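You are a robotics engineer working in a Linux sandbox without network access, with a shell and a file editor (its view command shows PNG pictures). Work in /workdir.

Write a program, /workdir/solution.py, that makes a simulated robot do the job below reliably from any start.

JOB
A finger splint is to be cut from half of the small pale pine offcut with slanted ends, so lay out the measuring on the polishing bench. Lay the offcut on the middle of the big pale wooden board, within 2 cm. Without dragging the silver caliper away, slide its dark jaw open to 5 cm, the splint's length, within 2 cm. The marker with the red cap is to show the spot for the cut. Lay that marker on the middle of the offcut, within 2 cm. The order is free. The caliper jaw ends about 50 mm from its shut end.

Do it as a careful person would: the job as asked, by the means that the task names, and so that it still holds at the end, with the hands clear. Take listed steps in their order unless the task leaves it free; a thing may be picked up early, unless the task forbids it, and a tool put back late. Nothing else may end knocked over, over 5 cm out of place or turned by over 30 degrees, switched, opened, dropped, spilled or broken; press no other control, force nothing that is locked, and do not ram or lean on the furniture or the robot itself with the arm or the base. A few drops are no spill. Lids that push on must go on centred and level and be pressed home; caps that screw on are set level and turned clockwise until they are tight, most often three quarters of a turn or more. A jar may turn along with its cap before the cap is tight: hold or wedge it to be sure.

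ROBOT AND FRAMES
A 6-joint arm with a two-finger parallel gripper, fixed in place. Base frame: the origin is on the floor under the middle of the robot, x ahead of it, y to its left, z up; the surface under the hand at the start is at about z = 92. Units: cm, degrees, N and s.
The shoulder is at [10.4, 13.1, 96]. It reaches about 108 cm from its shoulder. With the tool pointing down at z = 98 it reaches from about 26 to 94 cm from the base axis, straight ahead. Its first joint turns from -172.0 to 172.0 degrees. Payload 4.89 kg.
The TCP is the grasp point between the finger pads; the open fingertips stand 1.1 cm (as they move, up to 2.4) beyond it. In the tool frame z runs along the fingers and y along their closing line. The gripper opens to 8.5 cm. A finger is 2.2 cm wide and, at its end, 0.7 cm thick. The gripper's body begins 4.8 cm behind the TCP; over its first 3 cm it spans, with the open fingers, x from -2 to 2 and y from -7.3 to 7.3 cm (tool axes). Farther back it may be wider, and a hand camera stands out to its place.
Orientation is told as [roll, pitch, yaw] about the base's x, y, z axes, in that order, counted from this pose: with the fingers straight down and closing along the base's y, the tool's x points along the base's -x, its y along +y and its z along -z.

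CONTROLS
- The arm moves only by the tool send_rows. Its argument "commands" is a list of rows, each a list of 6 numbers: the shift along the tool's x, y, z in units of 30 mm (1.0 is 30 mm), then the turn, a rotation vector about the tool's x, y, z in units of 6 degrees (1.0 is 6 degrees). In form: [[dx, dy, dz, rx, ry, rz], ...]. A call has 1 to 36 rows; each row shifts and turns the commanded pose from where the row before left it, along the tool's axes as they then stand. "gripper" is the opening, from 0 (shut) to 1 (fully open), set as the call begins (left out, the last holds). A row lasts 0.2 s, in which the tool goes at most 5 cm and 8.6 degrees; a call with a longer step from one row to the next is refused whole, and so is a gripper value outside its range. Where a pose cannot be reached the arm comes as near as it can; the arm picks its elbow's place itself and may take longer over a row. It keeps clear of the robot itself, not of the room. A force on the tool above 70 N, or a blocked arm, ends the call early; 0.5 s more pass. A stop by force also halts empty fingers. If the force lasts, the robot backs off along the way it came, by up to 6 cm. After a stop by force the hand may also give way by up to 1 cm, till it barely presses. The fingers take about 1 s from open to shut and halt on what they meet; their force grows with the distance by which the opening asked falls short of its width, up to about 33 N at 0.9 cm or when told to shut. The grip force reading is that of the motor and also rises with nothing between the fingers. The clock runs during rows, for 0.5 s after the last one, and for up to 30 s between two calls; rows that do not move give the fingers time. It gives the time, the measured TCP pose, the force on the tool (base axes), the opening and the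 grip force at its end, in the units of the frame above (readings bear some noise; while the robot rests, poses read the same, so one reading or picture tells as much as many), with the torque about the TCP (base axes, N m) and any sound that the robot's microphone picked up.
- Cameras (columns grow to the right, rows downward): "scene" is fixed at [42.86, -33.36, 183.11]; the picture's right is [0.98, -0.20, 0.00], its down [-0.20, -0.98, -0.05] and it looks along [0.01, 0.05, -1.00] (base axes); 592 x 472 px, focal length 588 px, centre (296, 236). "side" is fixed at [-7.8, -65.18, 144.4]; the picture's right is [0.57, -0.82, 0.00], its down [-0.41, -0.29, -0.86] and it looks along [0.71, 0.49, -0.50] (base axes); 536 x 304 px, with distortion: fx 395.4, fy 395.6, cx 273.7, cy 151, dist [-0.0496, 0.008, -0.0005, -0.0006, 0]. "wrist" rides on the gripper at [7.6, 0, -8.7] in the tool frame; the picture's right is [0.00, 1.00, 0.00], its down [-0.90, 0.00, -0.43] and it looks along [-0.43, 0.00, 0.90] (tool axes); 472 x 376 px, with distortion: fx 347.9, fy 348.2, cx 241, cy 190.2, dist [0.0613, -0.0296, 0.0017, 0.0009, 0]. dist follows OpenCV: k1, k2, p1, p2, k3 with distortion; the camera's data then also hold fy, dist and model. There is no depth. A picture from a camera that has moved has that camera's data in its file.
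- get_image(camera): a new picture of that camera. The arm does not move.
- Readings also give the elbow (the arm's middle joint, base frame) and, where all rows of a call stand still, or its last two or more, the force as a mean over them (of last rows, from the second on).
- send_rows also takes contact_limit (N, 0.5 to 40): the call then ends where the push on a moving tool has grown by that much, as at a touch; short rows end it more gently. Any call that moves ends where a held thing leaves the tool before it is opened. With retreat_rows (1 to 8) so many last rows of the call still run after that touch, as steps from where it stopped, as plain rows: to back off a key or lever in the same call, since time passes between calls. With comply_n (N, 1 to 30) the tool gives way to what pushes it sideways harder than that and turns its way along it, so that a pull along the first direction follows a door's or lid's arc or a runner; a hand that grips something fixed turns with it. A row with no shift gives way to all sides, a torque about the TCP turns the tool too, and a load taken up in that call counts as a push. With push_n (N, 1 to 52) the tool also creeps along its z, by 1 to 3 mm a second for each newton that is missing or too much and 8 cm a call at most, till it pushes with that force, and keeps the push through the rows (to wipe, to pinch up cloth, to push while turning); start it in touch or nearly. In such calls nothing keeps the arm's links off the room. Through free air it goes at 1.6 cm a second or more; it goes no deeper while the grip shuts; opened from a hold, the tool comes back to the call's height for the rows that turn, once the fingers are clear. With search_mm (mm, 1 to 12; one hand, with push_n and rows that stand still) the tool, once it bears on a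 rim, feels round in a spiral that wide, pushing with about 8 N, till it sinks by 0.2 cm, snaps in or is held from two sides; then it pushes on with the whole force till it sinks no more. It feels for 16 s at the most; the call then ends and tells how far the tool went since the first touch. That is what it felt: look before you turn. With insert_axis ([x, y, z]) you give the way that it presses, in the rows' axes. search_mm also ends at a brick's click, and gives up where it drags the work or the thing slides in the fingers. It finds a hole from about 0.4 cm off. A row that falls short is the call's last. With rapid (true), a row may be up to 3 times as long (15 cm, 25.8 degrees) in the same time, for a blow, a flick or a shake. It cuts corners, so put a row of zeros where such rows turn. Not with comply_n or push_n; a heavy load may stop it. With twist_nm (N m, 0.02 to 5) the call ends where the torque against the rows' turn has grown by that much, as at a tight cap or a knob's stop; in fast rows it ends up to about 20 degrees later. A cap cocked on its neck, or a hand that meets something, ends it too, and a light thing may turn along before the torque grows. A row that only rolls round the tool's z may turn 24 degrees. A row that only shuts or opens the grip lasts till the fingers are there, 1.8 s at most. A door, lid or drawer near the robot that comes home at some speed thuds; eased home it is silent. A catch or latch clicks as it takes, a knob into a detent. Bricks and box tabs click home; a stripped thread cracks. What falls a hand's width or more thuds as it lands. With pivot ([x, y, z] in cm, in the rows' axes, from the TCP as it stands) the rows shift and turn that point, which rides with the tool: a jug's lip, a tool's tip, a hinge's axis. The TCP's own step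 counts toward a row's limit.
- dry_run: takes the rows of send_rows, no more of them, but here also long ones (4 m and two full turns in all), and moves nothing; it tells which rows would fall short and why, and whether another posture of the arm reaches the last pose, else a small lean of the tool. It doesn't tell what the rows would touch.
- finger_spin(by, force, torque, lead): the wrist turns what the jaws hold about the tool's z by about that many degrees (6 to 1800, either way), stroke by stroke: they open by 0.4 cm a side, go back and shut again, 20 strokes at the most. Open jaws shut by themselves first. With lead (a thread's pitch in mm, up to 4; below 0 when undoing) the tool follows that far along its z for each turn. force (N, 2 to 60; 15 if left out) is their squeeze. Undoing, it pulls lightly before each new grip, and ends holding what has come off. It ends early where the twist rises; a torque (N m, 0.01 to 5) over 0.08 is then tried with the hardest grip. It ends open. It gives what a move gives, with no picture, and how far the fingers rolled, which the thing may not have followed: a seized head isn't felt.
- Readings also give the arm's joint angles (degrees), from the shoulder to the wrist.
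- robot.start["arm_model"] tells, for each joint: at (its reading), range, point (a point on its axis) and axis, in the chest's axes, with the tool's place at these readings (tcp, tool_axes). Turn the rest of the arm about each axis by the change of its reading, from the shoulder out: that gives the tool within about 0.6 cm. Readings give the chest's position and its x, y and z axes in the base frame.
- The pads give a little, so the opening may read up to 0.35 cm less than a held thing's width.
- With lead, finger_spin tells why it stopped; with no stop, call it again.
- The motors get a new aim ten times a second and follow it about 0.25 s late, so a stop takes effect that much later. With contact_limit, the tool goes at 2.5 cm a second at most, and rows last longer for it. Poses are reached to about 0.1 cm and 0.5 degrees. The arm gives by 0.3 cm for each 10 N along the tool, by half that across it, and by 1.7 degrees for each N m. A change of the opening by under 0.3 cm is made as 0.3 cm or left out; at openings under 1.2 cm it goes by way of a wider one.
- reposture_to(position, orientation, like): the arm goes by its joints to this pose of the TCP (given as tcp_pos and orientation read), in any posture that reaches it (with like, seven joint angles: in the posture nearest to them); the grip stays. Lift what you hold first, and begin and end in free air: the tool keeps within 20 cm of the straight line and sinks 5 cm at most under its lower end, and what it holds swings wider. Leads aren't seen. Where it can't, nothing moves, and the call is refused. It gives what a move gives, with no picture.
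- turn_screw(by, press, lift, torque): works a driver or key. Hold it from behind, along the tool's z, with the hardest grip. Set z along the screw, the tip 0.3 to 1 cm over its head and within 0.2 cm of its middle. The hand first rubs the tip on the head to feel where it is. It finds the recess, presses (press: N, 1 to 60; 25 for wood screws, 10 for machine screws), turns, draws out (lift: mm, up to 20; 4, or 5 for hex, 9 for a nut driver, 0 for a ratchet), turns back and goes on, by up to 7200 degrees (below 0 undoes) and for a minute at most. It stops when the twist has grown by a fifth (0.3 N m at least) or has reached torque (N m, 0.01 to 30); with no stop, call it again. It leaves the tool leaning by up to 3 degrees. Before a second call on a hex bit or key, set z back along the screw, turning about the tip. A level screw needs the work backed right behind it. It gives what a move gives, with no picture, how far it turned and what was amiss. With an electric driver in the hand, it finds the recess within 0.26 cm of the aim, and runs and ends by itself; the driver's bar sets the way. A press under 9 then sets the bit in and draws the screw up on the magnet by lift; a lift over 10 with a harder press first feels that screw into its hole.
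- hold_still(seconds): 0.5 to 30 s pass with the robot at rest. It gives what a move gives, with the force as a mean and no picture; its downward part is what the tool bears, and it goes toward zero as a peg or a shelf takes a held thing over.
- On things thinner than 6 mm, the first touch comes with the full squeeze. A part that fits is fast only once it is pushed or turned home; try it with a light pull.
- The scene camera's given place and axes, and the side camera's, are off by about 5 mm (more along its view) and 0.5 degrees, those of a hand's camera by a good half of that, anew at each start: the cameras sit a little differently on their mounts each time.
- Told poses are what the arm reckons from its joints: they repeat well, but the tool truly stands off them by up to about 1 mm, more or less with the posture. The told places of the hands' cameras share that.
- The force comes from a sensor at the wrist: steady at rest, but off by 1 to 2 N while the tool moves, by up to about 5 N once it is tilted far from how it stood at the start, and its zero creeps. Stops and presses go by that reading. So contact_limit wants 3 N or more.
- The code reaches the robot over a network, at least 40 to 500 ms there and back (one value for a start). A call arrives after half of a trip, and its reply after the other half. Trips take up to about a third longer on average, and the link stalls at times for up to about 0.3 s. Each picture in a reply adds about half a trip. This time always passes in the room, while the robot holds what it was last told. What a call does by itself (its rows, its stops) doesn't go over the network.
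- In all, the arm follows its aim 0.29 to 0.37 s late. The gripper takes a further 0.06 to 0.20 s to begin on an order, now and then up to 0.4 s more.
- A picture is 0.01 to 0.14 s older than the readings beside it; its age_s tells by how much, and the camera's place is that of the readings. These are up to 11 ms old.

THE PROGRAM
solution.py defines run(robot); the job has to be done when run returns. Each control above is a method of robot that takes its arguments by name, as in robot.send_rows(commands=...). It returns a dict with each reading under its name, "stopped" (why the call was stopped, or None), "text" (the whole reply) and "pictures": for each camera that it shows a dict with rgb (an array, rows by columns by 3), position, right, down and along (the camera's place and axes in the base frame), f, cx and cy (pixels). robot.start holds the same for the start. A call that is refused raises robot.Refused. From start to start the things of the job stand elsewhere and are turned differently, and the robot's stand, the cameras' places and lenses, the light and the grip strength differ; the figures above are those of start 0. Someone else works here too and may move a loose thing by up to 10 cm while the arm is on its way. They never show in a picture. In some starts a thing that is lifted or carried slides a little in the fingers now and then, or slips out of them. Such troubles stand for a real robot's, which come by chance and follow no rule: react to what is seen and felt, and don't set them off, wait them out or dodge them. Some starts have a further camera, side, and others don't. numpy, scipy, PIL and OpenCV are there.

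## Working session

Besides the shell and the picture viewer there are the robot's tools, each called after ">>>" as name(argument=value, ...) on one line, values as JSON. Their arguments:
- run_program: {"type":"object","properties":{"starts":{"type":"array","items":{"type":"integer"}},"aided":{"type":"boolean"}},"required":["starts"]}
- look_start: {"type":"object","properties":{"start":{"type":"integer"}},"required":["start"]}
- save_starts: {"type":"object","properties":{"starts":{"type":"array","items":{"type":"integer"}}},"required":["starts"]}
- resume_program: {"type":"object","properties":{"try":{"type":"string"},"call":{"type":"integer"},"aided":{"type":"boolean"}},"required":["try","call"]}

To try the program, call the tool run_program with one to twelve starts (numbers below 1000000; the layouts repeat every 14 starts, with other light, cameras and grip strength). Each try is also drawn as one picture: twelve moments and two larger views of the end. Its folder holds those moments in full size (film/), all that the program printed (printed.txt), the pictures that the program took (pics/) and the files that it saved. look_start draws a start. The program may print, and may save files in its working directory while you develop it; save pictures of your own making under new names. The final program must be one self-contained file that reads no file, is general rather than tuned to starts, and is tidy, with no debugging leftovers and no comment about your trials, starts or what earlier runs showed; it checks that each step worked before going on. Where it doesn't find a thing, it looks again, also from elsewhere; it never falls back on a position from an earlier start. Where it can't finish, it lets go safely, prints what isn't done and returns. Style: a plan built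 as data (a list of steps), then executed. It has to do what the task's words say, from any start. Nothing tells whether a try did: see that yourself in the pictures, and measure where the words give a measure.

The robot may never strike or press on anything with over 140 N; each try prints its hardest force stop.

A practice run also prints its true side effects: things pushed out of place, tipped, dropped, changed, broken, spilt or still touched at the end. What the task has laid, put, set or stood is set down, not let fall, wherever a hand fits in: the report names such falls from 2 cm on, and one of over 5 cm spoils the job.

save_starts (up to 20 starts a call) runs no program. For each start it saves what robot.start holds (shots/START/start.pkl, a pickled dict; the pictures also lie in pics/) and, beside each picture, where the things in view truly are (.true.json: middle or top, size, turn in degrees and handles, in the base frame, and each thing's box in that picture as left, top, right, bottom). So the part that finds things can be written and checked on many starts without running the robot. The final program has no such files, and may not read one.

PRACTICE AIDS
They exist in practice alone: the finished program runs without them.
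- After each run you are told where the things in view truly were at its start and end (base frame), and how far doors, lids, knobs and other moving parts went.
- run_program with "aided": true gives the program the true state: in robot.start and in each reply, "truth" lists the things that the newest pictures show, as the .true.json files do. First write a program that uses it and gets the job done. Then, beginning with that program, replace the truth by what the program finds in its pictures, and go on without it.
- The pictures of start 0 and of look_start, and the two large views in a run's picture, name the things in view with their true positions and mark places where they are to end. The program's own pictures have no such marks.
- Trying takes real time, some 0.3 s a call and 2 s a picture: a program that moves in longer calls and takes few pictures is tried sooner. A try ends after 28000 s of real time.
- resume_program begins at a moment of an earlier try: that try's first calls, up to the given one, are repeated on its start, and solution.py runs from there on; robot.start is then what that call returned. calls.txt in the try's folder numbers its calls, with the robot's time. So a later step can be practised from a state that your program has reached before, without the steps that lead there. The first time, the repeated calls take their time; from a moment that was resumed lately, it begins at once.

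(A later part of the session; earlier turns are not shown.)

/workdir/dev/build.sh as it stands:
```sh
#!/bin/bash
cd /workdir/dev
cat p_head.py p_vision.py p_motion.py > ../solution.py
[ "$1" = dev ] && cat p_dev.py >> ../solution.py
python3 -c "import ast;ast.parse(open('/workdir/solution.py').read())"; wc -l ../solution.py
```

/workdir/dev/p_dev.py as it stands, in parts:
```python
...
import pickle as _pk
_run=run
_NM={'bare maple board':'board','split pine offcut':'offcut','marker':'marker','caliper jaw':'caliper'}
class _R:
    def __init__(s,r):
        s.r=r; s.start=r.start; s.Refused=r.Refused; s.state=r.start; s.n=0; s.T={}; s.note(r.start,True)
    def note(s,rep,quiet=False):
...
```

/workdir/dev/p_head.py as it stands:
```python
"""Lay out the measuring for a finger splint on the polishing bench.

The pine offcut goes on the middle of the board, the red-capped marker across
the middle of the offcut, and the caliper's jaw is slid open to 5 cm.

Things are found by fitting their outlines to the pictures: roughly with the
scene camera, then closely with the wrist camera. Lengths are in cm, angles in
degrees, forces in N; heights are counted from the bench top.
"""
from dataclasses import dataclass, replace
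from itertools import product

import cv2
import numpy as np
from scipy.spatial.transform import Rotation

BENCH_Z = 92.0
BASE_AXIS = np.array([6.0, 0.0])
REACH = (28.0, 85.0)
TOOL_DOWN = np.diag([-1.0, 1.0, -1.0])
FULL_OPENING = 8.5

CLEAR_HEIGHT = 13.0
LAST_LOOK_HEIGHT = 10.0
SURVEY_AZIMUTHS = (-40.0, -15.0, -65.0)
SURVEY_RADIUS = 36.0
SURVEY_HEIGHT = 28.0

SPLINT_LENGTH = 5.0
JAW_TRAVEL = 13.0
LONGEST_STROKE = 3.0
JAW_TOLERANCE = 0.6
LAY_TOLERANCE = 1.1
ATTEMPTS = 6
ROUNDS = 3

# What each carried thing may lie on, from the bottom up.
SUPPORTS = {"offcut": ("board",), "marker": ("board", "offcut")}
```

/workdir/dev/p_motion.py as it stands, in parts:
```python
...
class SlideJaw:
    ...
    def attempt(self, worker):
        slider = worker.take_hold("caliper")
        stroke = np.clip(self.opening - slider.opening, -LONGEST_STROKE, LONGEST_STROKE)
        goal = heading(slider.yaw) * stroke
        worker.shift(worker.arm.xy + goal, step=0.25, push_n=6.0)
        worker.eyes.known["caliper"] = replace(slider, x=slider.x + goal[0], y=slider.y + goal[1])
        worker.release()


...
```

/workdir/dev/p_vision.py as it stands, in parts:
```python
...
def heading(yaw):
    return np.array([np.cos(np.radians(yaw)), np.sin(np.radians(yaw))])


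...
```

>>> run_program(starts=[0,1,2,3], aided=true)

```text
start 0: the program ran to its end; ended at 153 s after 76 calls; force stops 0; side effects: none; picture: runs/013_start0/film.png
truly, at the start (base frame, cm): split pine offcut middle [49.0, -20.8, 92.9], turned -90.0 degrees; bare maple board middle [55.0, -32.0, 92.9], turned 180.0 degrees; caliper jaw middle [57.7, -52.1, 93.0], slid to -0.0 (shut 0.0, open 13.0); marker middle [49.2, -44.7, 92.8], turned 177.0 degrees; rotary tool cord middle [60.2, 14.5, 118.5]; sanding drum middle [61.0, -1.2, 92.7], turned -94.0 degrees; pin punch middle [63.0, -3.9, 92.4], turned -153.0 degrees; hex nut middle [65.4, -8.5, 92.4], turned 106.0 degrees; wood block middle [51.0, -6.0, 92.6], turned 180.0 degrees; grinding point middle [67.9, 0.3, 92.4], turned 144.0 degrees; felt bob middle [48.8, -12.7, 93.1], turned 75.0 degrees; rotary tool switch middle [57.1, 14.0, 97.6], slid to 0.0 (shut 0.0, open 1.4); hand file middle [65.5, -12.7, 93.0], turned -168.0 degrees; polishing compound bar middle [67.0, -20.0, 95.9], turned 175.0 degrees; sanding drum middle [46.8, 1.0, 92.7], turned 148.0 degrees; marker middle [70.1, -15.4, 92.8], turned -167.0 degrees
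truly, at the end (base frame, cm): split pine offcut middle [55.1, -31.9, 94.7], turned -90.0 degrees; bare maple board middle [55.0, -32.0, 92.9], turned 180.0 degrees; caliper jaw middle [53.0, -52.0, 93.0], slid to 4.7 (shut 0.0, open 13.0); marker middle [55.3, -32.1, 96.4], turned 180.0 degrees; slide caliper middle [51.0, -53.6, 92.2], turned -179.0 degrees; sanding drum middle [59.6, -60.5, 92.7], turned 2.0 degrees; felt bob middle [46.9, -64.0, 93.1], turned -94.0 degrees; marker middle [66.6, -41.8, 92.8], turned -168.0 degrees; hex nut middle [47.7, -67.8, 92.4], turned 59.0 degrees; grinding point middle [70.9, -54.5, 92.4], turned 161.0 degrees; polishing compound bar middle [70.2, -58.9, 93.3], turned -179.0 degrees; rag middle [62.7, -68.1, 93.3], its own corners [[69.6, -72.3, 93.4], [62.6, -72.2, 92.1], [59.8, -74.7, 92.1], [53.6, -62.9, 92.1]], 47% lying open; sanding drum middle [74.1, -51.4, 92.7], turned 152.0 degrees; grinding point middle [75.6, -56.7, 92.4], turned 113.0 degrees; polishing compound bar middle [84.0, -57.0, 119.9], turned -100.0 degrees; polishing compound bar middle [67.0, -20.0, 95.9], turned 175.0 degrees
truly, parts that move: caliper jaw slides from 0 (shut) to 130 (open) mm: -0 at the start, -0 to 47 on the way, 47 at the end; rotary tool switch slides from 0 (shut) to 14 (open) mm: 0 at the start, 0 to 0 on the way, 0 at the end

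   t97.6 send 1 {'gripper': 0.0} [57.4, -51.83, 95.07] 0.3 F [0.0, 0.3, 4.4] w 3.0 
   t101.6 send 14 {'push_n': 6.0} [54.38, -51.85, 95.09] 0.3 F [1.2, -0.6, 5.3] w 3.0 
   t103.9 send 1 {'gripper': 0.54} [54.36, -51.85, 95.09] 0.3 F [0.2, 0.3, 0.7] w 4.6 
   t106.0 send 5 {} [54.28, -51.86, 106.78] 0.3 F [0.0, 0.2, 0.2] w 4.6 
   t107.6 send 2 {'gripper': 1.0} [54.33, -51.87, 108.01] 0.3 F [-0.3, -0.3, 0.2] w 8.5 
      TRUE caliper [57.7, -52.1, 93.0] -> [54.9, -52.0, 93.0] None None 2.79
  v015 sight caliper (54.68,-51.78) yaw -179.1 b0.0 s0.75 v1.00 err -0.22 0.22
  jaw 2.94 2.79
   t110.5 send 3 {} [54.79, -51.8, 102.01] 1.2 F [0.2, -0.4, 0.3] w 8.5 
  v016 sight caliper (54.74,-51.80) yaw -178.6 b0.0 s0.71 v0.96 err -0.16 0.20
  jaw 2.9 2.79
   t113.1 send 3 {'gripper': 0.56} [54.63, -51.76, 98.36] 0.8 F [0.1, 0.2, 0.7] w 4.8 
   t114.6 send 1 {'gripper': 0.56} [54.64, -51.76, 98.36] 0.8 F [0.1, -0.1, 0.8] w 4.8 
   t117.7 send 10 {'contact_limit': 4.0} [54.65, -51.75, 94.99] 0.8 F [-0.2, -0.1, 0.8] w 4.8 
   t119.7 send 1 {'gripper': 0.0} [54.68, -51.76, 95.23] 0.8 F [-0.7, 1.2, 6.0] w 3.0 
   t122.8 send 10 {'push_n': 6.0} [52.69, -51.81, 95.26] 0.8 F [1.8, 0.0, 6.0] w 3.0 
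   t125.2 send 1 {'gripper': 0.54} [52.68, -51.81, 95.27] 0.8 F [0.4, 0.0, 0.5] w 4.6 
   t127.4 send 5 {} [52.68, -51.83, 106.65] 0.8 F [-0.2, 0.1, 0.0] w 4.6 
   t129.0 send 2 {'gripper': 1.0} [52.59, -51.79, 108.01] 0.8 F [0.0, -0.4, 0.3] w 8.5 
      TRUE caliper [54.9, -52.0, 93.0] -> [53.0, -52.0, 93.0] None None 4.7
  v017 sight caliper (52.78,-51.75) yaw -178.5 b0.0 s0.75 v0.98 err -0.22 0.25
  jaw 4.86 4.7
   t133.8 send 13 {'gripper': 1.0} [55.01, -31.96, 108.01] 90.0 F [0.5, -0.3, 0.5] w 8.5 
  v018 sight board (54.72,-32.03) yaw -180.0 b0.0 s0.82 v1.00 err -0.28 -0.03
   t140.9 send 24 {'gripper': 1.0} [55.17, -32.13, 107.75] -90.4 F [0.3, -0.1, 0.5] w 8.5 
  v019 sight offcut (55.17,-31.97) yaw -90.0 b1.8 s0.64 v1.00 err 0.07 -0.07
   t143.7 send 2 {'gripper': 1.0} [55.19, -32.04, 107.84] -89.9 F [0.2, -0.4, 0.6] w 8.5 
  v020 sight offcut (55.15,-32.13) yaw -90.1 b1.8 s0.67 v1.00 err 0.05 -0.23
   t148.6 send 13 {'gripper': 1.0} [55.24, -32.04, 109.67] 0.5 F [0.3, -0.3, 0.1] w 8.5 
  v021 sight marker (55.24,-31.95) yaw 178.9 b3.7 s0.71 v1.00 err -0.06 0.15
   t152.1 send 7 {'gripper': 1.0} [52.84, -51.82, 107.99] 1.6 F [-0.1, 0.1, 0.4] w 8.5 
  v022 sight caliper (52.74,-51.73) yaw -178.4 b0.0 s0.74 v0.98 err -0.26 0.27
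  jaw 4.86 4.7
The measuring is laid out.

start 1: the program ran to its end; ended at 159 s after 87 calls; force stops 0; side effects: none; picture: runs/013_start1/film.png
truly, at the start (base frame, cm): split pine offcut middle [49.0, -25.8, 92.9], turned -90.0 degrees; bare maple board middle [55.0, -37.0, 92.9], turned 180.0 degrees; caliper jaw middle [57.7, -57.1, 93.0], slid to -0.0 (shut 0.0, open 13.0); marker middle [52.4, -51.1, 92.8], turned 177.0 degrees; slide caliper middle [51.0, -58.7, 92.2], turned 180.0 degrees; felt bob middle [48.8, -17.8, 93.1], turned 75.0 degrees
truly, at the end (base frame, cm): split pine offcut middle [54.7, -36.7, 94.7], turned -91.0 degrees; bare maple board middle [55.0, -37.0, 92.9], turned 180.0 degrees; caliper jaw middle [52.8, -58.0, 93.0], slid to 4.82 (shut 0.0, open 13.0); marker middle [54.5, -37.0, 96.4], turned 179.0 degrees; slide caliper middle [51.0, -59.7, 92.2], turned -178.0 degrees; sanding drum middle [59.6, -65.5, 92.7], turned 2.0 degrees; felt bob middle [46.9, -69.0, 93.1], turned -94.0 degrees; hex nut middle [47.6, -72.9, 92.4], turned 59.0 degrees; marker middle [66.6, -46.8, 92.8], turned -168.0 degrees; grinding point middle [70.9, -59.5, 92.4], turned 161.0 degrees; rag middle [62.7, -73.2, 93.3], its own corners [[69.5, -77.4, 93.4], [62.6, -77.2, 92.1], [59.7, -79.7, 92.1], [53.6, -68.0, 92.1]], 47% lying open; polishing compound bar middle [70.2, -64.0, 93.3], turned -179.0 degrees; sanding drum middle [74.0, -56.5, 92.7], turned 152.0 degrees; grinding point middle [75.6, -61.7, 92.4], turned 113.0 degrees; ball bearing middle [46.1, -81.5, 92.5], turned 7.0 degrees; polishing compound bar middle [84.0, -62.0, 119.9], turned -100.0 degrees
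truly, parts that move: caliper jaw slides from 0 (shut) to 130 (open) mm: -0 at the start, -0 to 48.2 on the way, 48.2 at the end
gripper': 0.0} [55.43, -57.3, 95.11] 2.2 F [0.2, 0.2, 4.0] w 3.0 
   t115.6 send 12 {'push_n': 6.0} [52.84, -57.44, 95.04] 2.2 F [1.4, -0.6, 5.5] w 3.0 
   t117.7 send 1 {'gripper': 0.54} [52.84, -57.44, 95.04] 2.2 F [0.1, 0.0, 0.4] w 4.64 
   t119.7 send 5 {} [52.78, -57.35, 106.74] 2.2 F [-0.1, -0.2, 0.4] w 4.64 
   t121.1 send 2 {'gripper': 1.0} [52.82, -57.34, 108.0] 2.2 F [-0.1, -0.2, 0.1] w 8.52 
      TRUE caliper [55.3, -57.3, 93.0] -> [53.7, -57.6, 93.0] None None 3.9
  v017 sight caliper (53.89,-57.70) yaw -177.9 b0.0 s0.71 v1.00 err 0.19 -0.10
  jaw 3.82 3.9
   t123.8 send 3 {} [53.96, -57.78, 101.99] 2.2 F [0.0, -0.1, 0.1] w 8.52 
  v018 sight caliper (53.87,-57.54) yaw -176.7 b0.0 s0.70 v0.96 err 0.17 0.06
  jaw 3.98 3.9
   t126.3 send 3 {'gripper': 0.56} [53.89, -57.74, 98.42] 2.2 F [0.0, -0.1, 0.3] w 4.84 
   t127.5 send 1 {'gripper': 0.56} [53.89, -57.73, 98.43] 2.2 F [-0.3, -0.1, -0.1] w 4.84 
   t130.5 send 10 {'contact_limit': 4.0} [53.87, -57.71, 94.85] 2.2 F [-0.2, -0.3, 0.7] w 4.84 
   t132.3 send 1 {'gripper': 0.0} [53.87, -57.7, 95.07] 2.2 F [-0.5, 0.6, 4.4] w 3.0 
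   t134.5 send 6 {'push_n': 6.0} [52.7, -57.73, 95.09] 2.2 F [1.1, -0.6, 5.3] w 3.0 
   t136.8 send 1 {'gripper': 0.54} [52.7, -57.73, 95.06] 2.2 F [-0.3, -0.1, 0.4] w 4.64 
   t138.8 send 5 {} [52.69, -57.74, 106.69] 2.2 F [0.1, 0.1, 0.0] w 4.64 
   t140.2 send 2 {'gripper': 1.0} [52.67, -57.73, 108.01] 2.2 F [-0.4, -0.1, 0.5] w 8.52 
      TRUE caliper [53.7, -57.6, 93.0] -> [52.8, -58.0, 93.0] None None 4.82
  v019 sight caliper (52.92,-57.93) yaw -177.1 b0.0 s0.75 v0.99 err 0.12 0.07
  jaw 4.86 4.82
   t144.8 send 13 {'gripper': 1.0} [54.83, -37.08, 107.97] -90.4 F [-0.1, -0.1, 0.3] w 8.52 
  v020 sight board (54.71,-37.10) yaw -179.7 b0.0 s0.78 v1.00 err -0.29 -0.10
   t147.4 send 2 {'gripper': 1.0} [54.56, -37.01, 107.77] -89.8 F [-0.1, -0.4, 0.3] w 8.52 
  v021 sight offcut (54.47,-37.02) yaw -91.4 b1.8 s0.66 v1.00 err -0.23 -0.32
   t149.9 send 2 {'gripper': 1.0} [54.46, -36.95, 107.8] -91.5 F [0.3, -0.2, 0.0] w 8.52 
  v022 sight offcut (54.50,-36.91) yaw -91.0 b1.8 s0.65 v1.00 err -0.20 -0.21
   t154.7 send 13 {'gripper': 1.0} [54.54, -37.36, 109.75] 0.0 F [-0.1, 0.1, -0.1] w 8.52 
  v023 sight marker (54.67,-37.16) yaw 178.4 b3.7 s0.71 v1.00 err 0.17 -0.16
   t158.0 send 7 {'gripper': 1.0} [52.97, -57.92, 107.99] 2.7 F [0.0, 0.0, 0.1] w 8.52 
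  v024 sight caliper (52.87,-57.91) yaw -176.5 b0.0 s0.73 v0.98 err 0.07 0.09
  jaw 4.9 4.82
The measuring is laid out.

start 2: the program ran to its end; ended at 127 s after 76 calls; force stops 0; side effects: none; picture: runs/013_start2/film.png
truly, at the start (base frame, cm): split pine offcut middle [49.0, -20.8, 92.9], turned -90.0 degrees; bare maple board middle [55.0, -32.0, 92.9], turned 180.0 degrees; caliper jaw middle [57.7, -52.1, 93.0], slid to -0.0 (shut 0.0, open 13.0); marker middle [48.4, -44.6, 92.8], turned 177.0 degrees; rotary tool cord middle [60.2, 14.5, 118.5]; rotary tool switch middle [57.1, 14.0, 97.6], slid to 0.0 (shut 0.0, open 1.4); rotary tool middle [56.2, 14.0, 94.6], turned -180.0 degrees; sanding drum middle [61.0, -1.2, 92.7], turned -94.0 degrees; felt polishing bob middle [69.7, 14.0, 94.6], turned to -0.0 degrees (shut 0.0, open 360.0); grinding point middle [67.9, 0.3, 92.4], turned 144.0 degrees; pin punch middle [63.0, -3.9, 92.4], turned -153.0 degrees; sanding drum middle [46.8, 1.0, 92.7], turned 148.0 degrees; wood block middle [51.0, -6.0, 92.6], turned 180.0 degrees; hex nut middle [65.4, -8.5, 92.4], turned 106.0 degrees; ball bearing middle [76.1, 8.6, 92.5], turned 84.0 degrees; felt bob middle [48.8, -12.7, 93.1], turned 75.0 degrees
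truly, at the end (base frame, cm): split pine offcut middle [54.7, -32.0, 94.7], turned -92.0 degrees; bare maple board middle [55.0, -32.0, 92.9], turned 180.0 degrees; caliper jaw middle [52.8, -52.6, 93.0], slid to 4.81 (shut 0.0, open 13.0); marker middle [54.7, -32.0, 96.4], turned 178.0 degrees; slide caliper middle [51.0, -54.3, 92.2], turned -179.0 degrees; sanding drum middle [59.6, -60.5, 92.7], turned 2.0 degrees; felt bob middle [46.9, -64.0, 93.1], turned -94.0 degrees; hex nut middle [47.7, -67.8, 92.4], turned 59.0 degrees; marker middle [66.6, -41.8, 92.8], turned -168.0 degrees; grinding point middle [70.9, -54.5, 92.4], turned 161.0 degrees; rag middle [62.7, -68.1, 93.3], its own corners [[69.6, -72.3, 93.4], [62.6, -72.2, 92.1], [59.8, -74.7, 92.1], [53.6, -62.9, 92.1]], 47% lying open; polishing compound bar middle [70.2, -58.9, 93.3], turned -179.0 degrees; sanding drum middle [74.1, -51.4, 92.7], turned 152.0 degrees; grinding point middle [75.6, -56.7, 92.4], turned 113.0 degrees; ball bearing middle [46.2, -76.5, 92.5], turned 7.0 degrees; polishing compound bar middle [84.0, -57.0, 119.9], turned -100.0 degrees
truly, parts that move: caliper jaw slides from 0 (shut) to 130 (open) mm: -0 at the start, -0 to 48.1 on the way, 48.1 at the end; rotary tool switch slides from 0 (shut) to 14 (open) mm: 0 at the start, 0 to 0 on the way, 0 at the end; felt polishing bob turns from 0 (shut) to 360 (open) degrees: -0 at the start, -0 to -0 on the way, -0 at the end
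   t80.2 send 1 {'gripper': 0.0} [57.32, -52.26, 95.13] 0.8 F [0.3, 0.1, 4.5] w 3.0 
   t83.8 send 14 {'push_n': 6.0} [54.36, -52.26, 95.14] 0.8 F [1.3, 0.6, 6.9] w 3.0 
   t86.2 send 1 {'gripper': 0.54} [54.31, -52.28, 95.27] 0.7 F [0.5, -0.3, 0.5] w 4.6 
   t88.1 send 5 {} [54.31, -52.36, 106.58] 0.7 F [0.0, -0.4, 0.0] w 4.6 
   t89.4 send 2 {'gripper': 1.0} [54.31, -52.16, 107.98] 0.7 F [0.2, -0.5, 0.0] w 8.52 
      TRUE caliper [57.7, -52.1, 93.0] -> [54.7, -52.4, 93.0] None None 2.92
  v015 sight caliper (54.42,-52.52) yaw -178.5 b0.0 s0.75 v0.98 err -0.28 -0.12
  jaw 2.98 2.92
   t91.4 send 3 {} [54.44, -52.48, 102.02] 1.3 F [0.5, -0.3, 0.7] w 8.52 
  v016 sight caliper (54.35,-52.53) yaw -178.4 b0.0 s0.70 v0.96 err -0.35 -0.13
  jaw 3.1 2.92
   t93.4 send 3 {'gripper': 0.56} [54.44, -52.58, 98.37] 1.8 F [0.1, -0.3, 0.5] w 4.8 
   t94.5 send 1 {'gripper': 0.56} [54.43, -52.58, 98.38] 1.8 F [0.2, -0.1, 0.4] w 4.8 
   t97.3 send 10 {'contact_limit': 4.0} [54.44, -52.48, 94.85] 1.3 F [0.3, -0.4, 0.7] w 4.8 
   t99.0 send 1 {'gripper': 0.0} [54.43, -52.47, 95.07] 1.1 F [0.0, 0.4, 5.1] w 3.0 
   t101.8 send 10 {'push_n': 6.0} [52.52, -52.51, 95.09] 1.2 F [1.2, -0.6, 6.7] w 3.0 
   t104.4 send 1 {'gripper': 0.54} [52.49, -52.53, 95.25] 1.2 F [0.5, -0.3, 0.3] w 4.6 
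   t106.3 send 5 {} [52.43, -52.53, 106.5] 1.2 F [0.6, -0.3, 0.3] w 4.6 
   t107.6 send 2 {'gripper': 1.0} [52.4, -52.6, 108.03] 1.7 F [0.0, 0.1, 0.3] w 8.52 
      TRUE caliper [54.7, -52.4, 93.0] -> [52.8, -52.6, 93.0] None None 4.81
  v017 sight caliper (52.48,-52.72) yaw -177.8 b0.0 s0.71 v0.98 err -0.32 -0.12
  jaw 4.94 4.81
   t111.6 send 13 {'gripper': 1.0} [54.61, -31.79, 108.07] 90.1 F [0.3, -0.5, 0.0] w 8.52 
  v018 sight board (55.25,-32.12) yaw 0.2 b0.0 s0.80 v1.00 err 0.25 -0.12
   t117.9 send 24 {'gripper': 1.0} [54.35, -32.0, 107.9] -92.1 F [-0.1, -0.3, 0.1] w 8.52 
  v019 sight offcut (54.35,-31.95) yaw -91.9 b1.8 s0.64 v1.00 err -0.35 0.05
   t120.0 send 2 {'gripper': 1.0} [54.34, -32.03, 107.77] -92.1 F [0.1, -0.3, 0.5] w 8.52 
  v020 sight offcut (54.34,-31.98) yaw -91.6 b1.8 s0.66 v1.00 err -0.36 0.02
   t124.3 send 13 {'gripper': 1.0} [54.39, -32.2, 109.67] -1.4 F [0.0, -0.3, 0.2] w 8.52 
  v021 sight marker (54.46,-32.18) yaw 177.4 b3.7 s0.72 v1.00 err -0.24 -0.18
   t127.1 send 7 {'gripper': 1.0} [52.55, -52.74, 107.97] 2.4 F [0.3, -0.4, 0.7] w 8.52 
  v022 sight caliper (52.50,-52.74) yaw -177.6 b0.0 s0.71 v0.98 err -0.30 -0.14
  jaw 4.94 4.81
The measuring is laid out.

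start 3: the program ran to its end; ended at 143 s after 88 calls; force stops 0; side effects: none; picture: runs/013_start3/film.png
truly, at the start (base frame, cm): split pine offcut middle [44.0, -25.8, 92.9], turned -90.0 degrees; bare maple board middle [50.0, -37.0, 92.9], turned 180.0 degrees; caliper jaw middle [52.7, -57.1, 93.0], slid to -0.0 (shut 0.0, open 13.0); marker middle [45.5, -48.4, 92.8], turned 177.0 degrees; rotary tool cord middle [55.2, 9.5, 118.5]; sanding drum middle [56.0, -6.2, 92.7], turned -94.0 degrees; pin punch middle [58.0, -8.9, 92.4], turned -153.0 degrees; hex nut middle [60.4, -13.5, 92.4], turned 106.0 degrees; polishing compound bar middle [62.0, -25.0, 95.9], turned 175.0 degrees; wood block middle [46.0, -11.0, 92.6], turned 180.0 degrees; felt bob middle [43.8, -17.7, 93.1], turned 75.0 degrees; grinding point middle [62.9, -4.7, 92.4], turned 144.0 degrees; hand file middle [60.5, -17.7, 93.0], turned -168.0 degrees; marker middle [65.1, -20.4, 92.8], turned -167.0 degrees; rotary tool switch middle [52.1, 9.0, 97.6], slid to 0.0 (shut 0.0, open 1.4); polishing compound bar middle [62.0, -25.0, 93.3], turned -175.0 degrees
truly, at the end (base frame, cm): split pine offcut middle [50.1, -36.8, 94.7], turned -88.0 degrees; bare maple board middle [50.0, -37.0, 92.9], turned 180.0 degrees; caliper jaw middle [47.8, -57.2, 93.0], slid to 4.84 (shut 0.0, open 13.0); marker middle [50.0, -37.0, 96.4], turned -179.0 degrees; slide caliper middle [46.1, -58.9, 92.2], turned -178.0 degrees; sanding drum middle [54.6, -65.5, 92.7], turned 2.0 degrees; felt bob middle [41.9, -69.0, 93.1], turned -94.0 degrees; marker middle [61.6, -46.8, 92.8], turned -168.0 degrees; hex nut middle [42.7, -72.8, 92.4], turned 59.0 degrees; grinding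 point middle [65.9, -59.5, 92.4], turned 161.0 degrees; polishing compound bar middle [65.2, -63.9, 93.3], turned -179.0 degrees; rag middle [57.7, -73.1, 93.3], its own corners [[64.6, -77.3, 93.4], [57.6, -77.2, 92.1], [54.8, -79.7, 92.1], [48.6, -67.9, 92.1]], 47% lying open; sanding drum middle [69.1, -56.4, 92.7], turned 152.0 degrees; grinding point middle [70.6, -61.7, 92.4], turned 113.0 degrees; ball bearing middle [41.2, -81.5, 92.5], turned 7.0 degrees; polishing compound bar middle [79.0, -62.0, 119.9], turned -100.0 degrees
truly, parts that move: caliper jaw slides from 0 (shut) to 130 (open) mm: -0 at the start, -0 to 48.4 on the way, 48.4 at the end; rotary tool switch slides from 0 (shut) to 14 (open) mm: 0 at the start, 0 to 0 on the way, 0 at the end
8 
   t99.4 send 1 {'gripper': 0.0} [52.78, -56.84, 95.06] 1.6 F [1.1, 0.4, 3.6] w 3.0 
   t103.0 send 14 {'push_n': 6.0} [49.89, -56.91, 95.03] 1.6 F [2.6, 0.6, 4.8] w 3.0 
   t104.8 send 1 {'gripper': 0.54} [49.88, -56.91, 95.04] 1.5 F [1.2, 0.9, -0.7] w 4.6 
   t106.7 send 5 {} [49.82, -56.93, 106.65] 1.5 F [1.1, 0.2, -0.8] w 4.6 
   t108.0 send 2 {'gripper': 1.0} [49.81, -56.93, 107.98] 1.5 F [1.4, -0.7, -0.3] w 8.5 
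      TRUE caliper [52.7, -57.1, 93.0] -> [49.9, -57.2, 93.0] None None 2.83
  v019 sight caliper (49.99,-56.89) yaw -177.5 b0.0 s0.71 v0.98 err 0.09 0.31
  jaw 2.82 2.83
   t110.2 send 3 {} [50.02, -56.81, 102.02] 2.6 F [0.3, -0.4, -0.7] w 8.5 
  v020 sight caliper (50.05,-56.93) yaw -177.4 b0.0 s0.71 v0.96 err 0.15 0.27
  jaw 2.86 2.83
   t112.3 send 3 {'gripper': 0.56} [49.98, -56.94, 98.38] 2.6 F [0.7, 0.5, -0.4] w 4.8 
   t113.4 send 1 {'gripper': 0.56} [49.98, -56.94, 98.4] 2.6 F [0.5, 0.4, -0.4] w 4.8 
   t116.3 send 10 {'contact_limit': 4.0} [49.94, -56.82, 94.88] 2.6 F [1.2, 0.0, -0.6] w 4.8 
   t118.0 send 1 {'gripper': 0.0} [49.94, -56.86, 95.15] 2.5 F [1.2, 0.8, 3.5] w 3.0 
   t120.8 send 10 {'push_n': 6.0} [47.88, -56.93, 95.13] 2.5 F [2.5, 1.6, 6.7] w 3.0 
   t123.3 send 1 {'gripper': 0.54} [47.91, -56.95, 95.41] 2.5 F [1.1, 1.0, -1.1] w 4.6 
   t125.2 send 5 {} [47.88, -56.93, 106.36] 2.5 F [0.8, 0.1, -0.7] w 4.6 
   t126.5 send 2 {'gripper': 1.0} [47.83, -57.02, 107.94] 2.5 F [1.4, 0.5, -0.6] w 8.5 
      TRUE caliper [49.9, -57.2, 93.0] -> [47.8, -57.2, 93.0] None None 4.84
  v021 sight caliper (47.89,-56.89) yaw -176.5 b0.0 s0.70 v0.98 err 0.09 0.31
  jaw 4.9 4.84
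   t130.7 send 13 {'gripper': 1.0} [50.04, -37.04, 108.09] -90.0 F [1.3, 0.1, -0.1] w 8.5 
  v022 sight board (50.04,-37.12) yaw 0.0 b0.0 s0.82 v1.00 err 0.04 -0.12
   t132.8 send 2 {'gripper': 1.0} [50.15, -37.09, 107.75] -87.4 F [1.6, -0.3, -0.4] w 8.5 
  v023 sight offcut (50.15,-36.94) yaw -87.4 b1.8 s0.64 v1.00 err 0.05 -0.14
   t135.0 send 2 {'gripper': 1.0} [50.13, -36.86, 107.87] -87.5 F [1.5, 0.5, -0.3] w 8.5 
  v024 sight offcut (50.13,-36.98) yaw -87.7 b1.8 s0.64 v1.00 err 0.03 -0.18
   t139.3 send 13 {'gripper': 1.0} [50.07, -36.99, 109.63] 1.0 F [1.5, -0.6, -0.7] w 8.5 
  v025 sight marker (50.07,-36.95) yaw -179.7 b3.7 s0.69 v1.00 err 0.07 0.05
   t142.2 send 7 {'gripper': 1.0} [47.8, -56.87, 107.96] 3.4 F [2.2, 0.3, -0.6] w 8.5 
  v026 sight caliper (47.95,-56.92) yaw -176.5 b0.0 s0.70 v0.98 err 0.15 0.28
  jaw 4.9 4.84
The measuring is laid out.
```

```bash
cd /workdir/runs; cut -c1-150 013_start1/printed.txt | head -120
```

```text
  v000 sight board (55.47,-36.82) yaw -180.0 b0.0 s0.91 v1.00 err 0.47 0.18
  v000 sight offcut (49.40,-25.50) yaw -90.0 b0.0 s0.89 v1.00 err 0.40 0.30
  v000 sight marker (52.74,-51.01) yaw 177.4 b0.0 s0.85 v1.00 err 0.34 0.09
  v000 sight caliper (57.97,-56.81) yaw -178.6 b0.0 s0.79 v1.00 err 0.27 0.29
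   t5.3 send 13 {'gripper': 1.0} [55.49, -36.81, 107.92] -90.1 F [0.0, 0.2, -0.1] w 8.52 
  v001 sight board (54.69,-37.14) yaw -180.0 b0.0 s0.86 v1.00 err -0.31 -0.14
   t8.4 send 5 {'gripper': 1.0} [49.34, -25.49, 105.97] -90.0 F [0.1, -0.1, 0.2] w 8.52 
  v002 sight offcut (48.74,-26.09) yaw -90.0 b0.0 s0.84 v1.00 err -0.26 -0.29
   t11.0 send 3 {} [48.77, -26.13, 102.0] -90.0 F [0.4, 0.1, 0.5] w 8.52 
  v003 sight offcut (48.77,-26.04) yaw -89.6 b0.0 s0.84 v1.00 err -0.23 -0.24
   t13.6 send 3 {'gripper': 0.61} [48.71, -26.07, 98.27] -90.0 F [-0.2, 0.2, 0.5] w 5.24 
   t14.8 send 1 {'gripper': 0.61} [48.71, -26.07, 98.29] -90.0 F [0.1, 0.1, 0.7] w 5.24 
   t17.8 send 10 {'contact_limit': 4.0} [48.72, -26.09, 94.83] -90.0 F [0.0, 0.0, 0.6] w 5.24 
   t19.6 send 1 {'gripper': 0.0} [48.71, -26.07, 94.87] -90.0 F [0.4, 0.3, 0.7] w 3.52 
   t21.4 send 4 {} [48.73, -26.04, 97.42] -90.0 F [0.0, -0.2, -0.3] w 3.52 
   t24.5 send 10 {} [54.71, -37.11, 97.49] -90.0 F [-0.3, -0.1, 0.2] w 3.52 
      TRUE offcut [49.0, -25.8, 92.9] -> [54.7, -36.8, 95.6] -91.0 1 None
  v004 in_hand offcut (54.58,-37.35) yaw -91.9 b2.6 s0.60 v0.77 err -0.12 -0.55
   t27.8 send 10 {'contact_limit': 3.0} [54.7, -37.06, 96.66] -90.0 F [0.5, 0.2, 0.8] w 3.52 stopped in row 8: the force on the tool changed by as muc
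   t29.0 send 1 {'gripper': 0.0} [54.69, -37.07, 96.66] -90.0 F [0.1, 0.1, 0.4] w 3.52 
   t30.6 send 1 {'gripper': 0.6} [54.7, -37.06, 96.66] -90.0 F [-0.1, 0.1, 0.3] w 5.12 
   t32.5 send 4 {} [54.73, -37.1, 107.0] -90.0 F [-0.2, -0.3, 0.0] w 5.12 
   t33.9 send 2 {'gripper': 1.0} [54.69, -37.2, 107.99] -90.0 F [0.0, -0.4, -0.3] w 8.52 
      TRUE offcut [54.7, -36.8, 95.6] -> [54.7, -36.7, 94.7] -91.0 0 None
  v005 sight board (54.73,-37.10) yaw -180.0 b0.0 s0.84 v1.00 err -0.27 -0.10
   t36.4 send 2 {'gripper': 1.0} [54.74, -37.07, 107.81] -90.0 F [-0.1, 0.4, 0.1] w 8.52 
  v006 sight offcut (54.54,-37.00) yaw -91.3 b1.8 s0.70 v1.00 err -0.16 -0.30
   t39.0 send 2 {'gripper': 1.0} [54.54, -37.0, 107.8] -91.0 F [0.2, -0.2, 0.1] w 8.52 
  v007 sight offcut (54.54,-36.96) yaw -90.5 b1.8 s0.69 v1.00 err -0.16 -0.26
   t43.8 send 13 {'gripper': 1.0} [52.72, -51.0, 106.03] -2.8 F [0.1, 0.4, -0.4] w 8.52 
  v008 sight marker (52.49,-51.24) yaw 177.6 b0.0 s0.77 v1.00 err 0.09 -0.14
   t46.3 send 3 {} [52.55, -51.25, 101.97] -2.3 F [-0.1, 0.2, 0.2] w 8.52 
  v009 sight marker (52.60,-51.23) yaw 177.4 b0.0 s0.77 v1.00 err 0.20 -0.13
   t49.4 send 3 {'gripper': 0.36} [52.44, -51.22, 98.11] -2.3 F [0.0, -0.1, 0.1] w 3.0 
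   t50.6 send 1 {'gripper': 0.36} [52.44, -51.22, 98.11] -2.3 F [-0.3, 0.0, 0.0] w 3.0 
   t53.6 send 10 {'contact_limit': 4.0} [52.55, -51.26, 94.56] -2.3 F [0.4, -0.5, 0.3] w 3.0 
   t55.2 send 1 {'gripper': 0.0} [52.55, -51.26, 94.57] -2.3 F [0.1, -0.5, 0.6] w 1.2 
   t57.5 send 6 {} [52.5, -51.22, 99.07] -2.3 F [0.1, 0.5, -0.1] w 1.2 
   t60.7 send 11 {} [54.61, -36.98, 99.03] -0.5 F [-0.3, -0.5, 0.0] w 1.2 
      TRUE marker [52.4, -51.1, 92.8] -> [54.5, -37.0, 97.2] 179.0 0 None
  v010 in_hand marker (55.03,-37.08) yaw 178.6 b4.5 s0.73 v0.77 err 0.53 -0.08
   t64.1 send 10 {'contact_limit': 3.0} [54.64, -37.02, 98.23] -0.5 F [-0.2, -0.2, 1.1] w 1.2 stopped in row 8: the force on the tool changed by as mu
   t65.3 send 1 {'gripper': 0.0} [54.64, -37.01, 98.23] -0.5 F [0.0, 0.1, 0.9] w 1.2 
   t66.9 send 1 {'gripper': 0.33} [54.64, -37.0, 98.23] -0.5 F [0.2, -0.3, 0.4] w 2.8 
   t68.7 send 4 {} [54.6, -37.05, 107.0] -0.5 F [0.3, 0.0, -0.4] w 2.8 
   t72.3 send 13 {'gripper': 1.0} [54.57, -36.96, 107.82] -90.5 F [0.5, -0.1, -0.4] w 8.52 
      TRUE marker [54.5, -37.0, 97.2] -> [54.5, -37.0, 96.4] 179.0 0 None
  v011 sight offcut (54.53,-36.96) yaw -90.1 b1.8 s0.63 v1.00 err -0.17 -0.26
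   t77.2 send 13 {'gripper': 1.0} [54.55, -37.06, 109.73] -0.9 F [0.3, -0.4, -0.2] w 8.52 
  v012 sight marker (54.55,-37.26) yaw -180.0 b3.7 s0.69 v1.00 err 0.05 -0.26
   t80.4 send 7 {'gripper': 1.0} [58.07, -56.79, 108.03] 1.4 F [0.4, 0.2, 0.6] w 8.52 
  v013 sight caliper (57.74,-57.06) yaw -178.7 b0.0 s0.77 v0.96 err 0.04 0.04
  jaw -0.1 -0.0
   t83.0 send 3 {} [57.74, -57.03, 101.99] 1.4 F [0.1, 0.0, 0.4] w 8.52 
  v014 sight caliper (57.70,-57.03) yaw -178.6 b0.0 s0.62 v0.96 err -0.00 0.07
  jaw 0.06 -0.0
   t85.5 send 3 {'gripper': 0.56} [57.71, -57.12, 98.39] 1.4 F [0.1, -0.4, 0.5] w 4.84 
   t86.7 send 1 {'gripper': 0.56} [57.71, -57.12, 98.4] 1.4 F [0.1, -0.1, 0.1] w 4.84 
   t89.8 send 10 {'contact_limit': 4.0} [57.66, -57.02, 94.91] 1.4 F [0.1, -0.3, 0.3] w 4.84 
   t91.6 send 1 {'gripper': 0.0} [57.67, -57.06, 95.16] 1.3 F [0.0, 0.3, 4.2] w 3.0 
   t95.2 send 13 {'push_n': 6.0} [54.79, -57.1, 95.04] 1.3 F [1.4, 0.1, 6.0] w 3.0 
   t97.8 send 1 {'gripper': 0.54} [54.76, -57.09, 95.21] 1.3 F [0.0, -0.3, 0.3] w 4.64 
   t99.8 send 5 {} [54.68, -57.06, 106.56] 1.3 F [0.0, -0.1, 0.0] w 4.64 
   t101.2 send 2 {'gripper': 1.0} [54.74, -57.2, 108.05] 1.3 F [-0.2, -0.3, 0.1] w 8.52 
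      TRUE caliper [57.7, -57.1, 93.0] -> [55.3, -57.3, 93.0] None None 2.35
  v015 sight caliper (55.42,-57.27) yaw -177.7 b0.0 s0.75 v1.00 err 0.12 0.03
  jaw 2.38 2.35
   t103.9 send 3 {} [55.41, -57.25, 101.93] 2.3 F [0.2, 0.0, 0.2] w 8.52 
  v016 sight caliper (55.46,-57.25) yaw -177.6 b0.0 s0.69 v0.96 err 0.16 0.05
  jaw 2.38 2.35
   t106.4 send 3 {'gripper': 0.56} [55.43, -57.3, 98.44] 2.3 F [-0.3, 0.0, 0.3] w 4.84 
   t107.6 send 1 {'gripper': 0.56} [55.43, -57.3, 98.44] 2.3 F [-0.1, -0.3, 0.4] w 4.84 
   t110.6 send 10 {'contact_limit': 4.0} [55.44, -57.28, 94.88] 2.3 F [0.2, -0.1, 0.2] w 4.84 
   t112.2 send 1 {'gripper': 0.0} [55.43, -57.3, 95.11] 2.2 F [0.2, 0.2, 4.0] w 3.0 
   t115.6 send 12 {'push_n': 6.0} [52.84, -57.44, 95.04] 2.2 F [1.4, -0.6, 5.5] w 3.0 
   t117.7 send 1 {'gripper': 0.54} [52.84, -57.44, 95.04] 2.2 F [0.1, 0.0, 0.4] w 4.64 
   t119.7 send 5 {} [52.78, -57.35, 106.74] 2.2 F [-0.1, -0.2, 0.4] w 4.64 
   t121.1 send 2 {'gripper': 1.0} [52.82, -57.34, 108.0] 2.2 F [-0.1, -0.2, 0.1] w 8.52 
      TRUE caliper [55.3, -57.3, 93.0] -> [53.7, -57.6, 93.0] None None 3.9
  v017 sight caliper (53.89,-57.70) yaw -177.9 b0.0 s0.71 v1.00 err 0.19 -0.10
  jaw 3.82 3.9
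   t123.8 send 3 {} [53.96, -57.78, 101.99] 2.2 F [0.0, -0.1, 0.1] w 8.52 
  v018 sight caliper (53.87,-57.54) yaw -176.7 b0.0 s0.70 v0.96 err 0.17 0.06
  jaw 3.98 3.9
   t126.3 send 3 {'gripper': 0.56} [53.89, -57.74, 98.42] 2.2 F [0.0, -0.1, 0.3] w 4.84 
   t127.5 send 1 {'gripper': 0.56} [53.89, -57.73, 98.43] 2.2 F [-0.3, -0.1, -0.1] w 4.84 
   t130.5 send 10 {'contact_limit': 4.0} [53.87, -57.71, 94.85] 2.2 F [-0.2, -0.3, 0.7] w 4.84 
   t132.3 send 1 {'gripper': 0.0} [53.87, -57.7, 95.07] 2.2 F [-0.5, 0.6, 4.4] w 3.0 
   t134.5 send 6 {'push_n': 6.0} [52.7, -57.73, 95.09] 2.2 F [1.1, -0.6, 5.3] w 3.0 
   t136.8 send 1 {'gripper': 0.54} [52.7, -57.73, 95.06] 2.2 F [-0.3, -0.1, 0.4] w 4.64 
   t138.8 send 5 {} [52.69, -57.74, 106.69] 2.2 F [0.1, 0.1, 0.0] w 4.64 
   t140.2 send 2 {'gripper': 1.0} [52.67, -57.73, 108.01] 2.2 F [-0.4, -0.1, 0.5] w 8.52 
      TRUE caliper [53.7, -57.6, 93.0] -> [52.8, -58.0, 93.0] None None 4.82
  v019 sight caliper (52.92,-57.93) yaw -177.1 b0.0 s0.75 v0.99 err 0.12 0.07
  jaw 4.86 4.82
   t144.8 send 13 {'gripper': 1.0} [54.83, -37.08, 107.97] -90.4 F [-0.1, -0.1, 0.3] w 8.52 
  v020 sight board (54.71,-37.10) yaw -179.7 b0.0 s0.78 v1.00 err -0.29 -0.10
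   t147.4 send 2 {'gripper': 1.0} [54.56, -37.01, 107.77] -89.8 F [-0.1, -0.4, 0.3] w 8.52 
  v021 sight offcut (54.47,-37.02) yaw -91.4 b1.8 s0.66 v1.00 err -0.23 -0.32
   t149.9 send 2 {'gripper': 1.0} [54.46, -36.95, 107.8] -91.5 F [0.3, -0.2, 0.0] w 8.52 
  v022 sight offcut (54.50,-36.91) yaw -91.0 b1.8 s0.65 v1.00 err -0.20 -0.21
   t154.7 send 13 {'gripper': 1.0} [54.54, -37.36, 109.75] 0.0 F [-0.1, 0.1, -0.1] w 8.52 
  v023 sight marker (54.67,-37.16) yaw 178.4 b3.7 s0.71 v1.00 err 0.17 -0.16
   t158.0 send 7 {'gripper': 1.0} [52.97, -57.92, 107.99] 2.7 F [0.0, 0.0, 0.1] w 8.52 
  v024 sight caliper (52.87,-57.91) yaw -176.5 b0.0 s0.73 v0.98 err 0.07 0.09
  jaw 4.9 4.82
The measuring is laid out.
```

View /workdir/runs/013_start1/film.png

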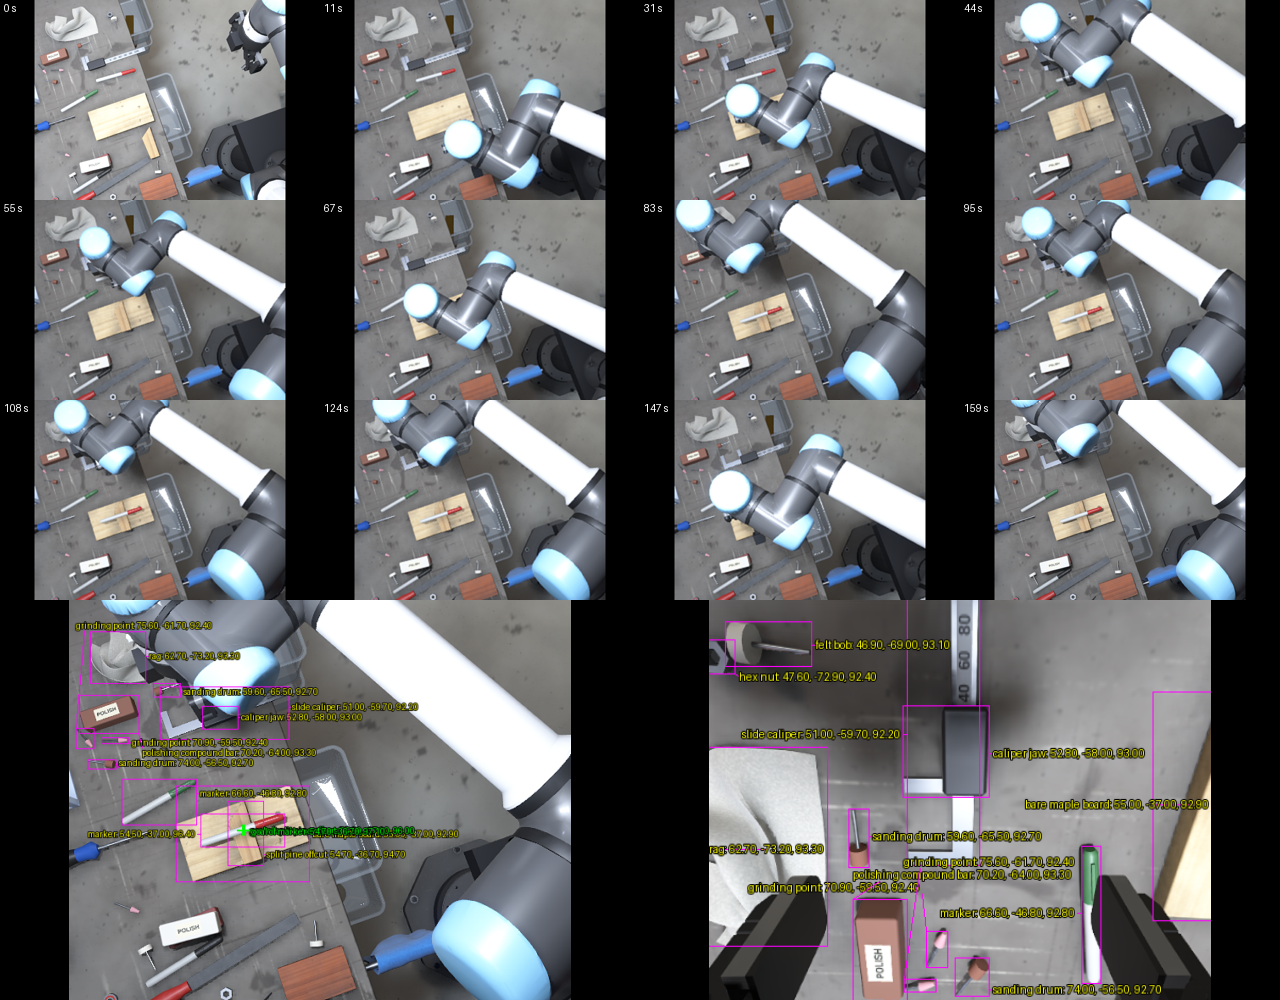

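```bash
cd /workdir/dev; python3 - <<'E'
s=open('p_motion.py').read()
s=s.replace('''        stroke = np.clip(self.opening - slider.opening, -LONGEST_STROKE, LONGEST_STROKE)
        goal = heading(slider.yaw) * stroke
''','''        goal = heading(slider.yaw) * (self.opening - slider.opening + 0.15)
''').replace('push_n=6.0','push_n=8.0')
open('p_motion.py','w').write(s)
h=open('p_head.py').read().replace('LONGEST_STROKE = 3.0\n','');open('p_head.py','w').write(h)
d=open('p_dev.py').read()
d=d.replace("_run=run\n","""_run=run
_print=print
def _log(*a):
    with open('log.txt','a') as f: _print(*a,file=f)
""").replace(" print("," _log(").replace("_run(R)","""global print
    def print(*a): _print(*a); _log('PRINT',*a)
    _run(R)""")
open('p_dev.py','w').write(d)
E
grep -n "print" p_dev.py | head; ./build.sh dev
```

```text
6:_print=print
8:    with open('log.txt','a') as f: _print(*a,file=f)
53:    global print
54:    def print(*a): _print(*a); _log('PRINT',*a)
834 ../solution.py
```

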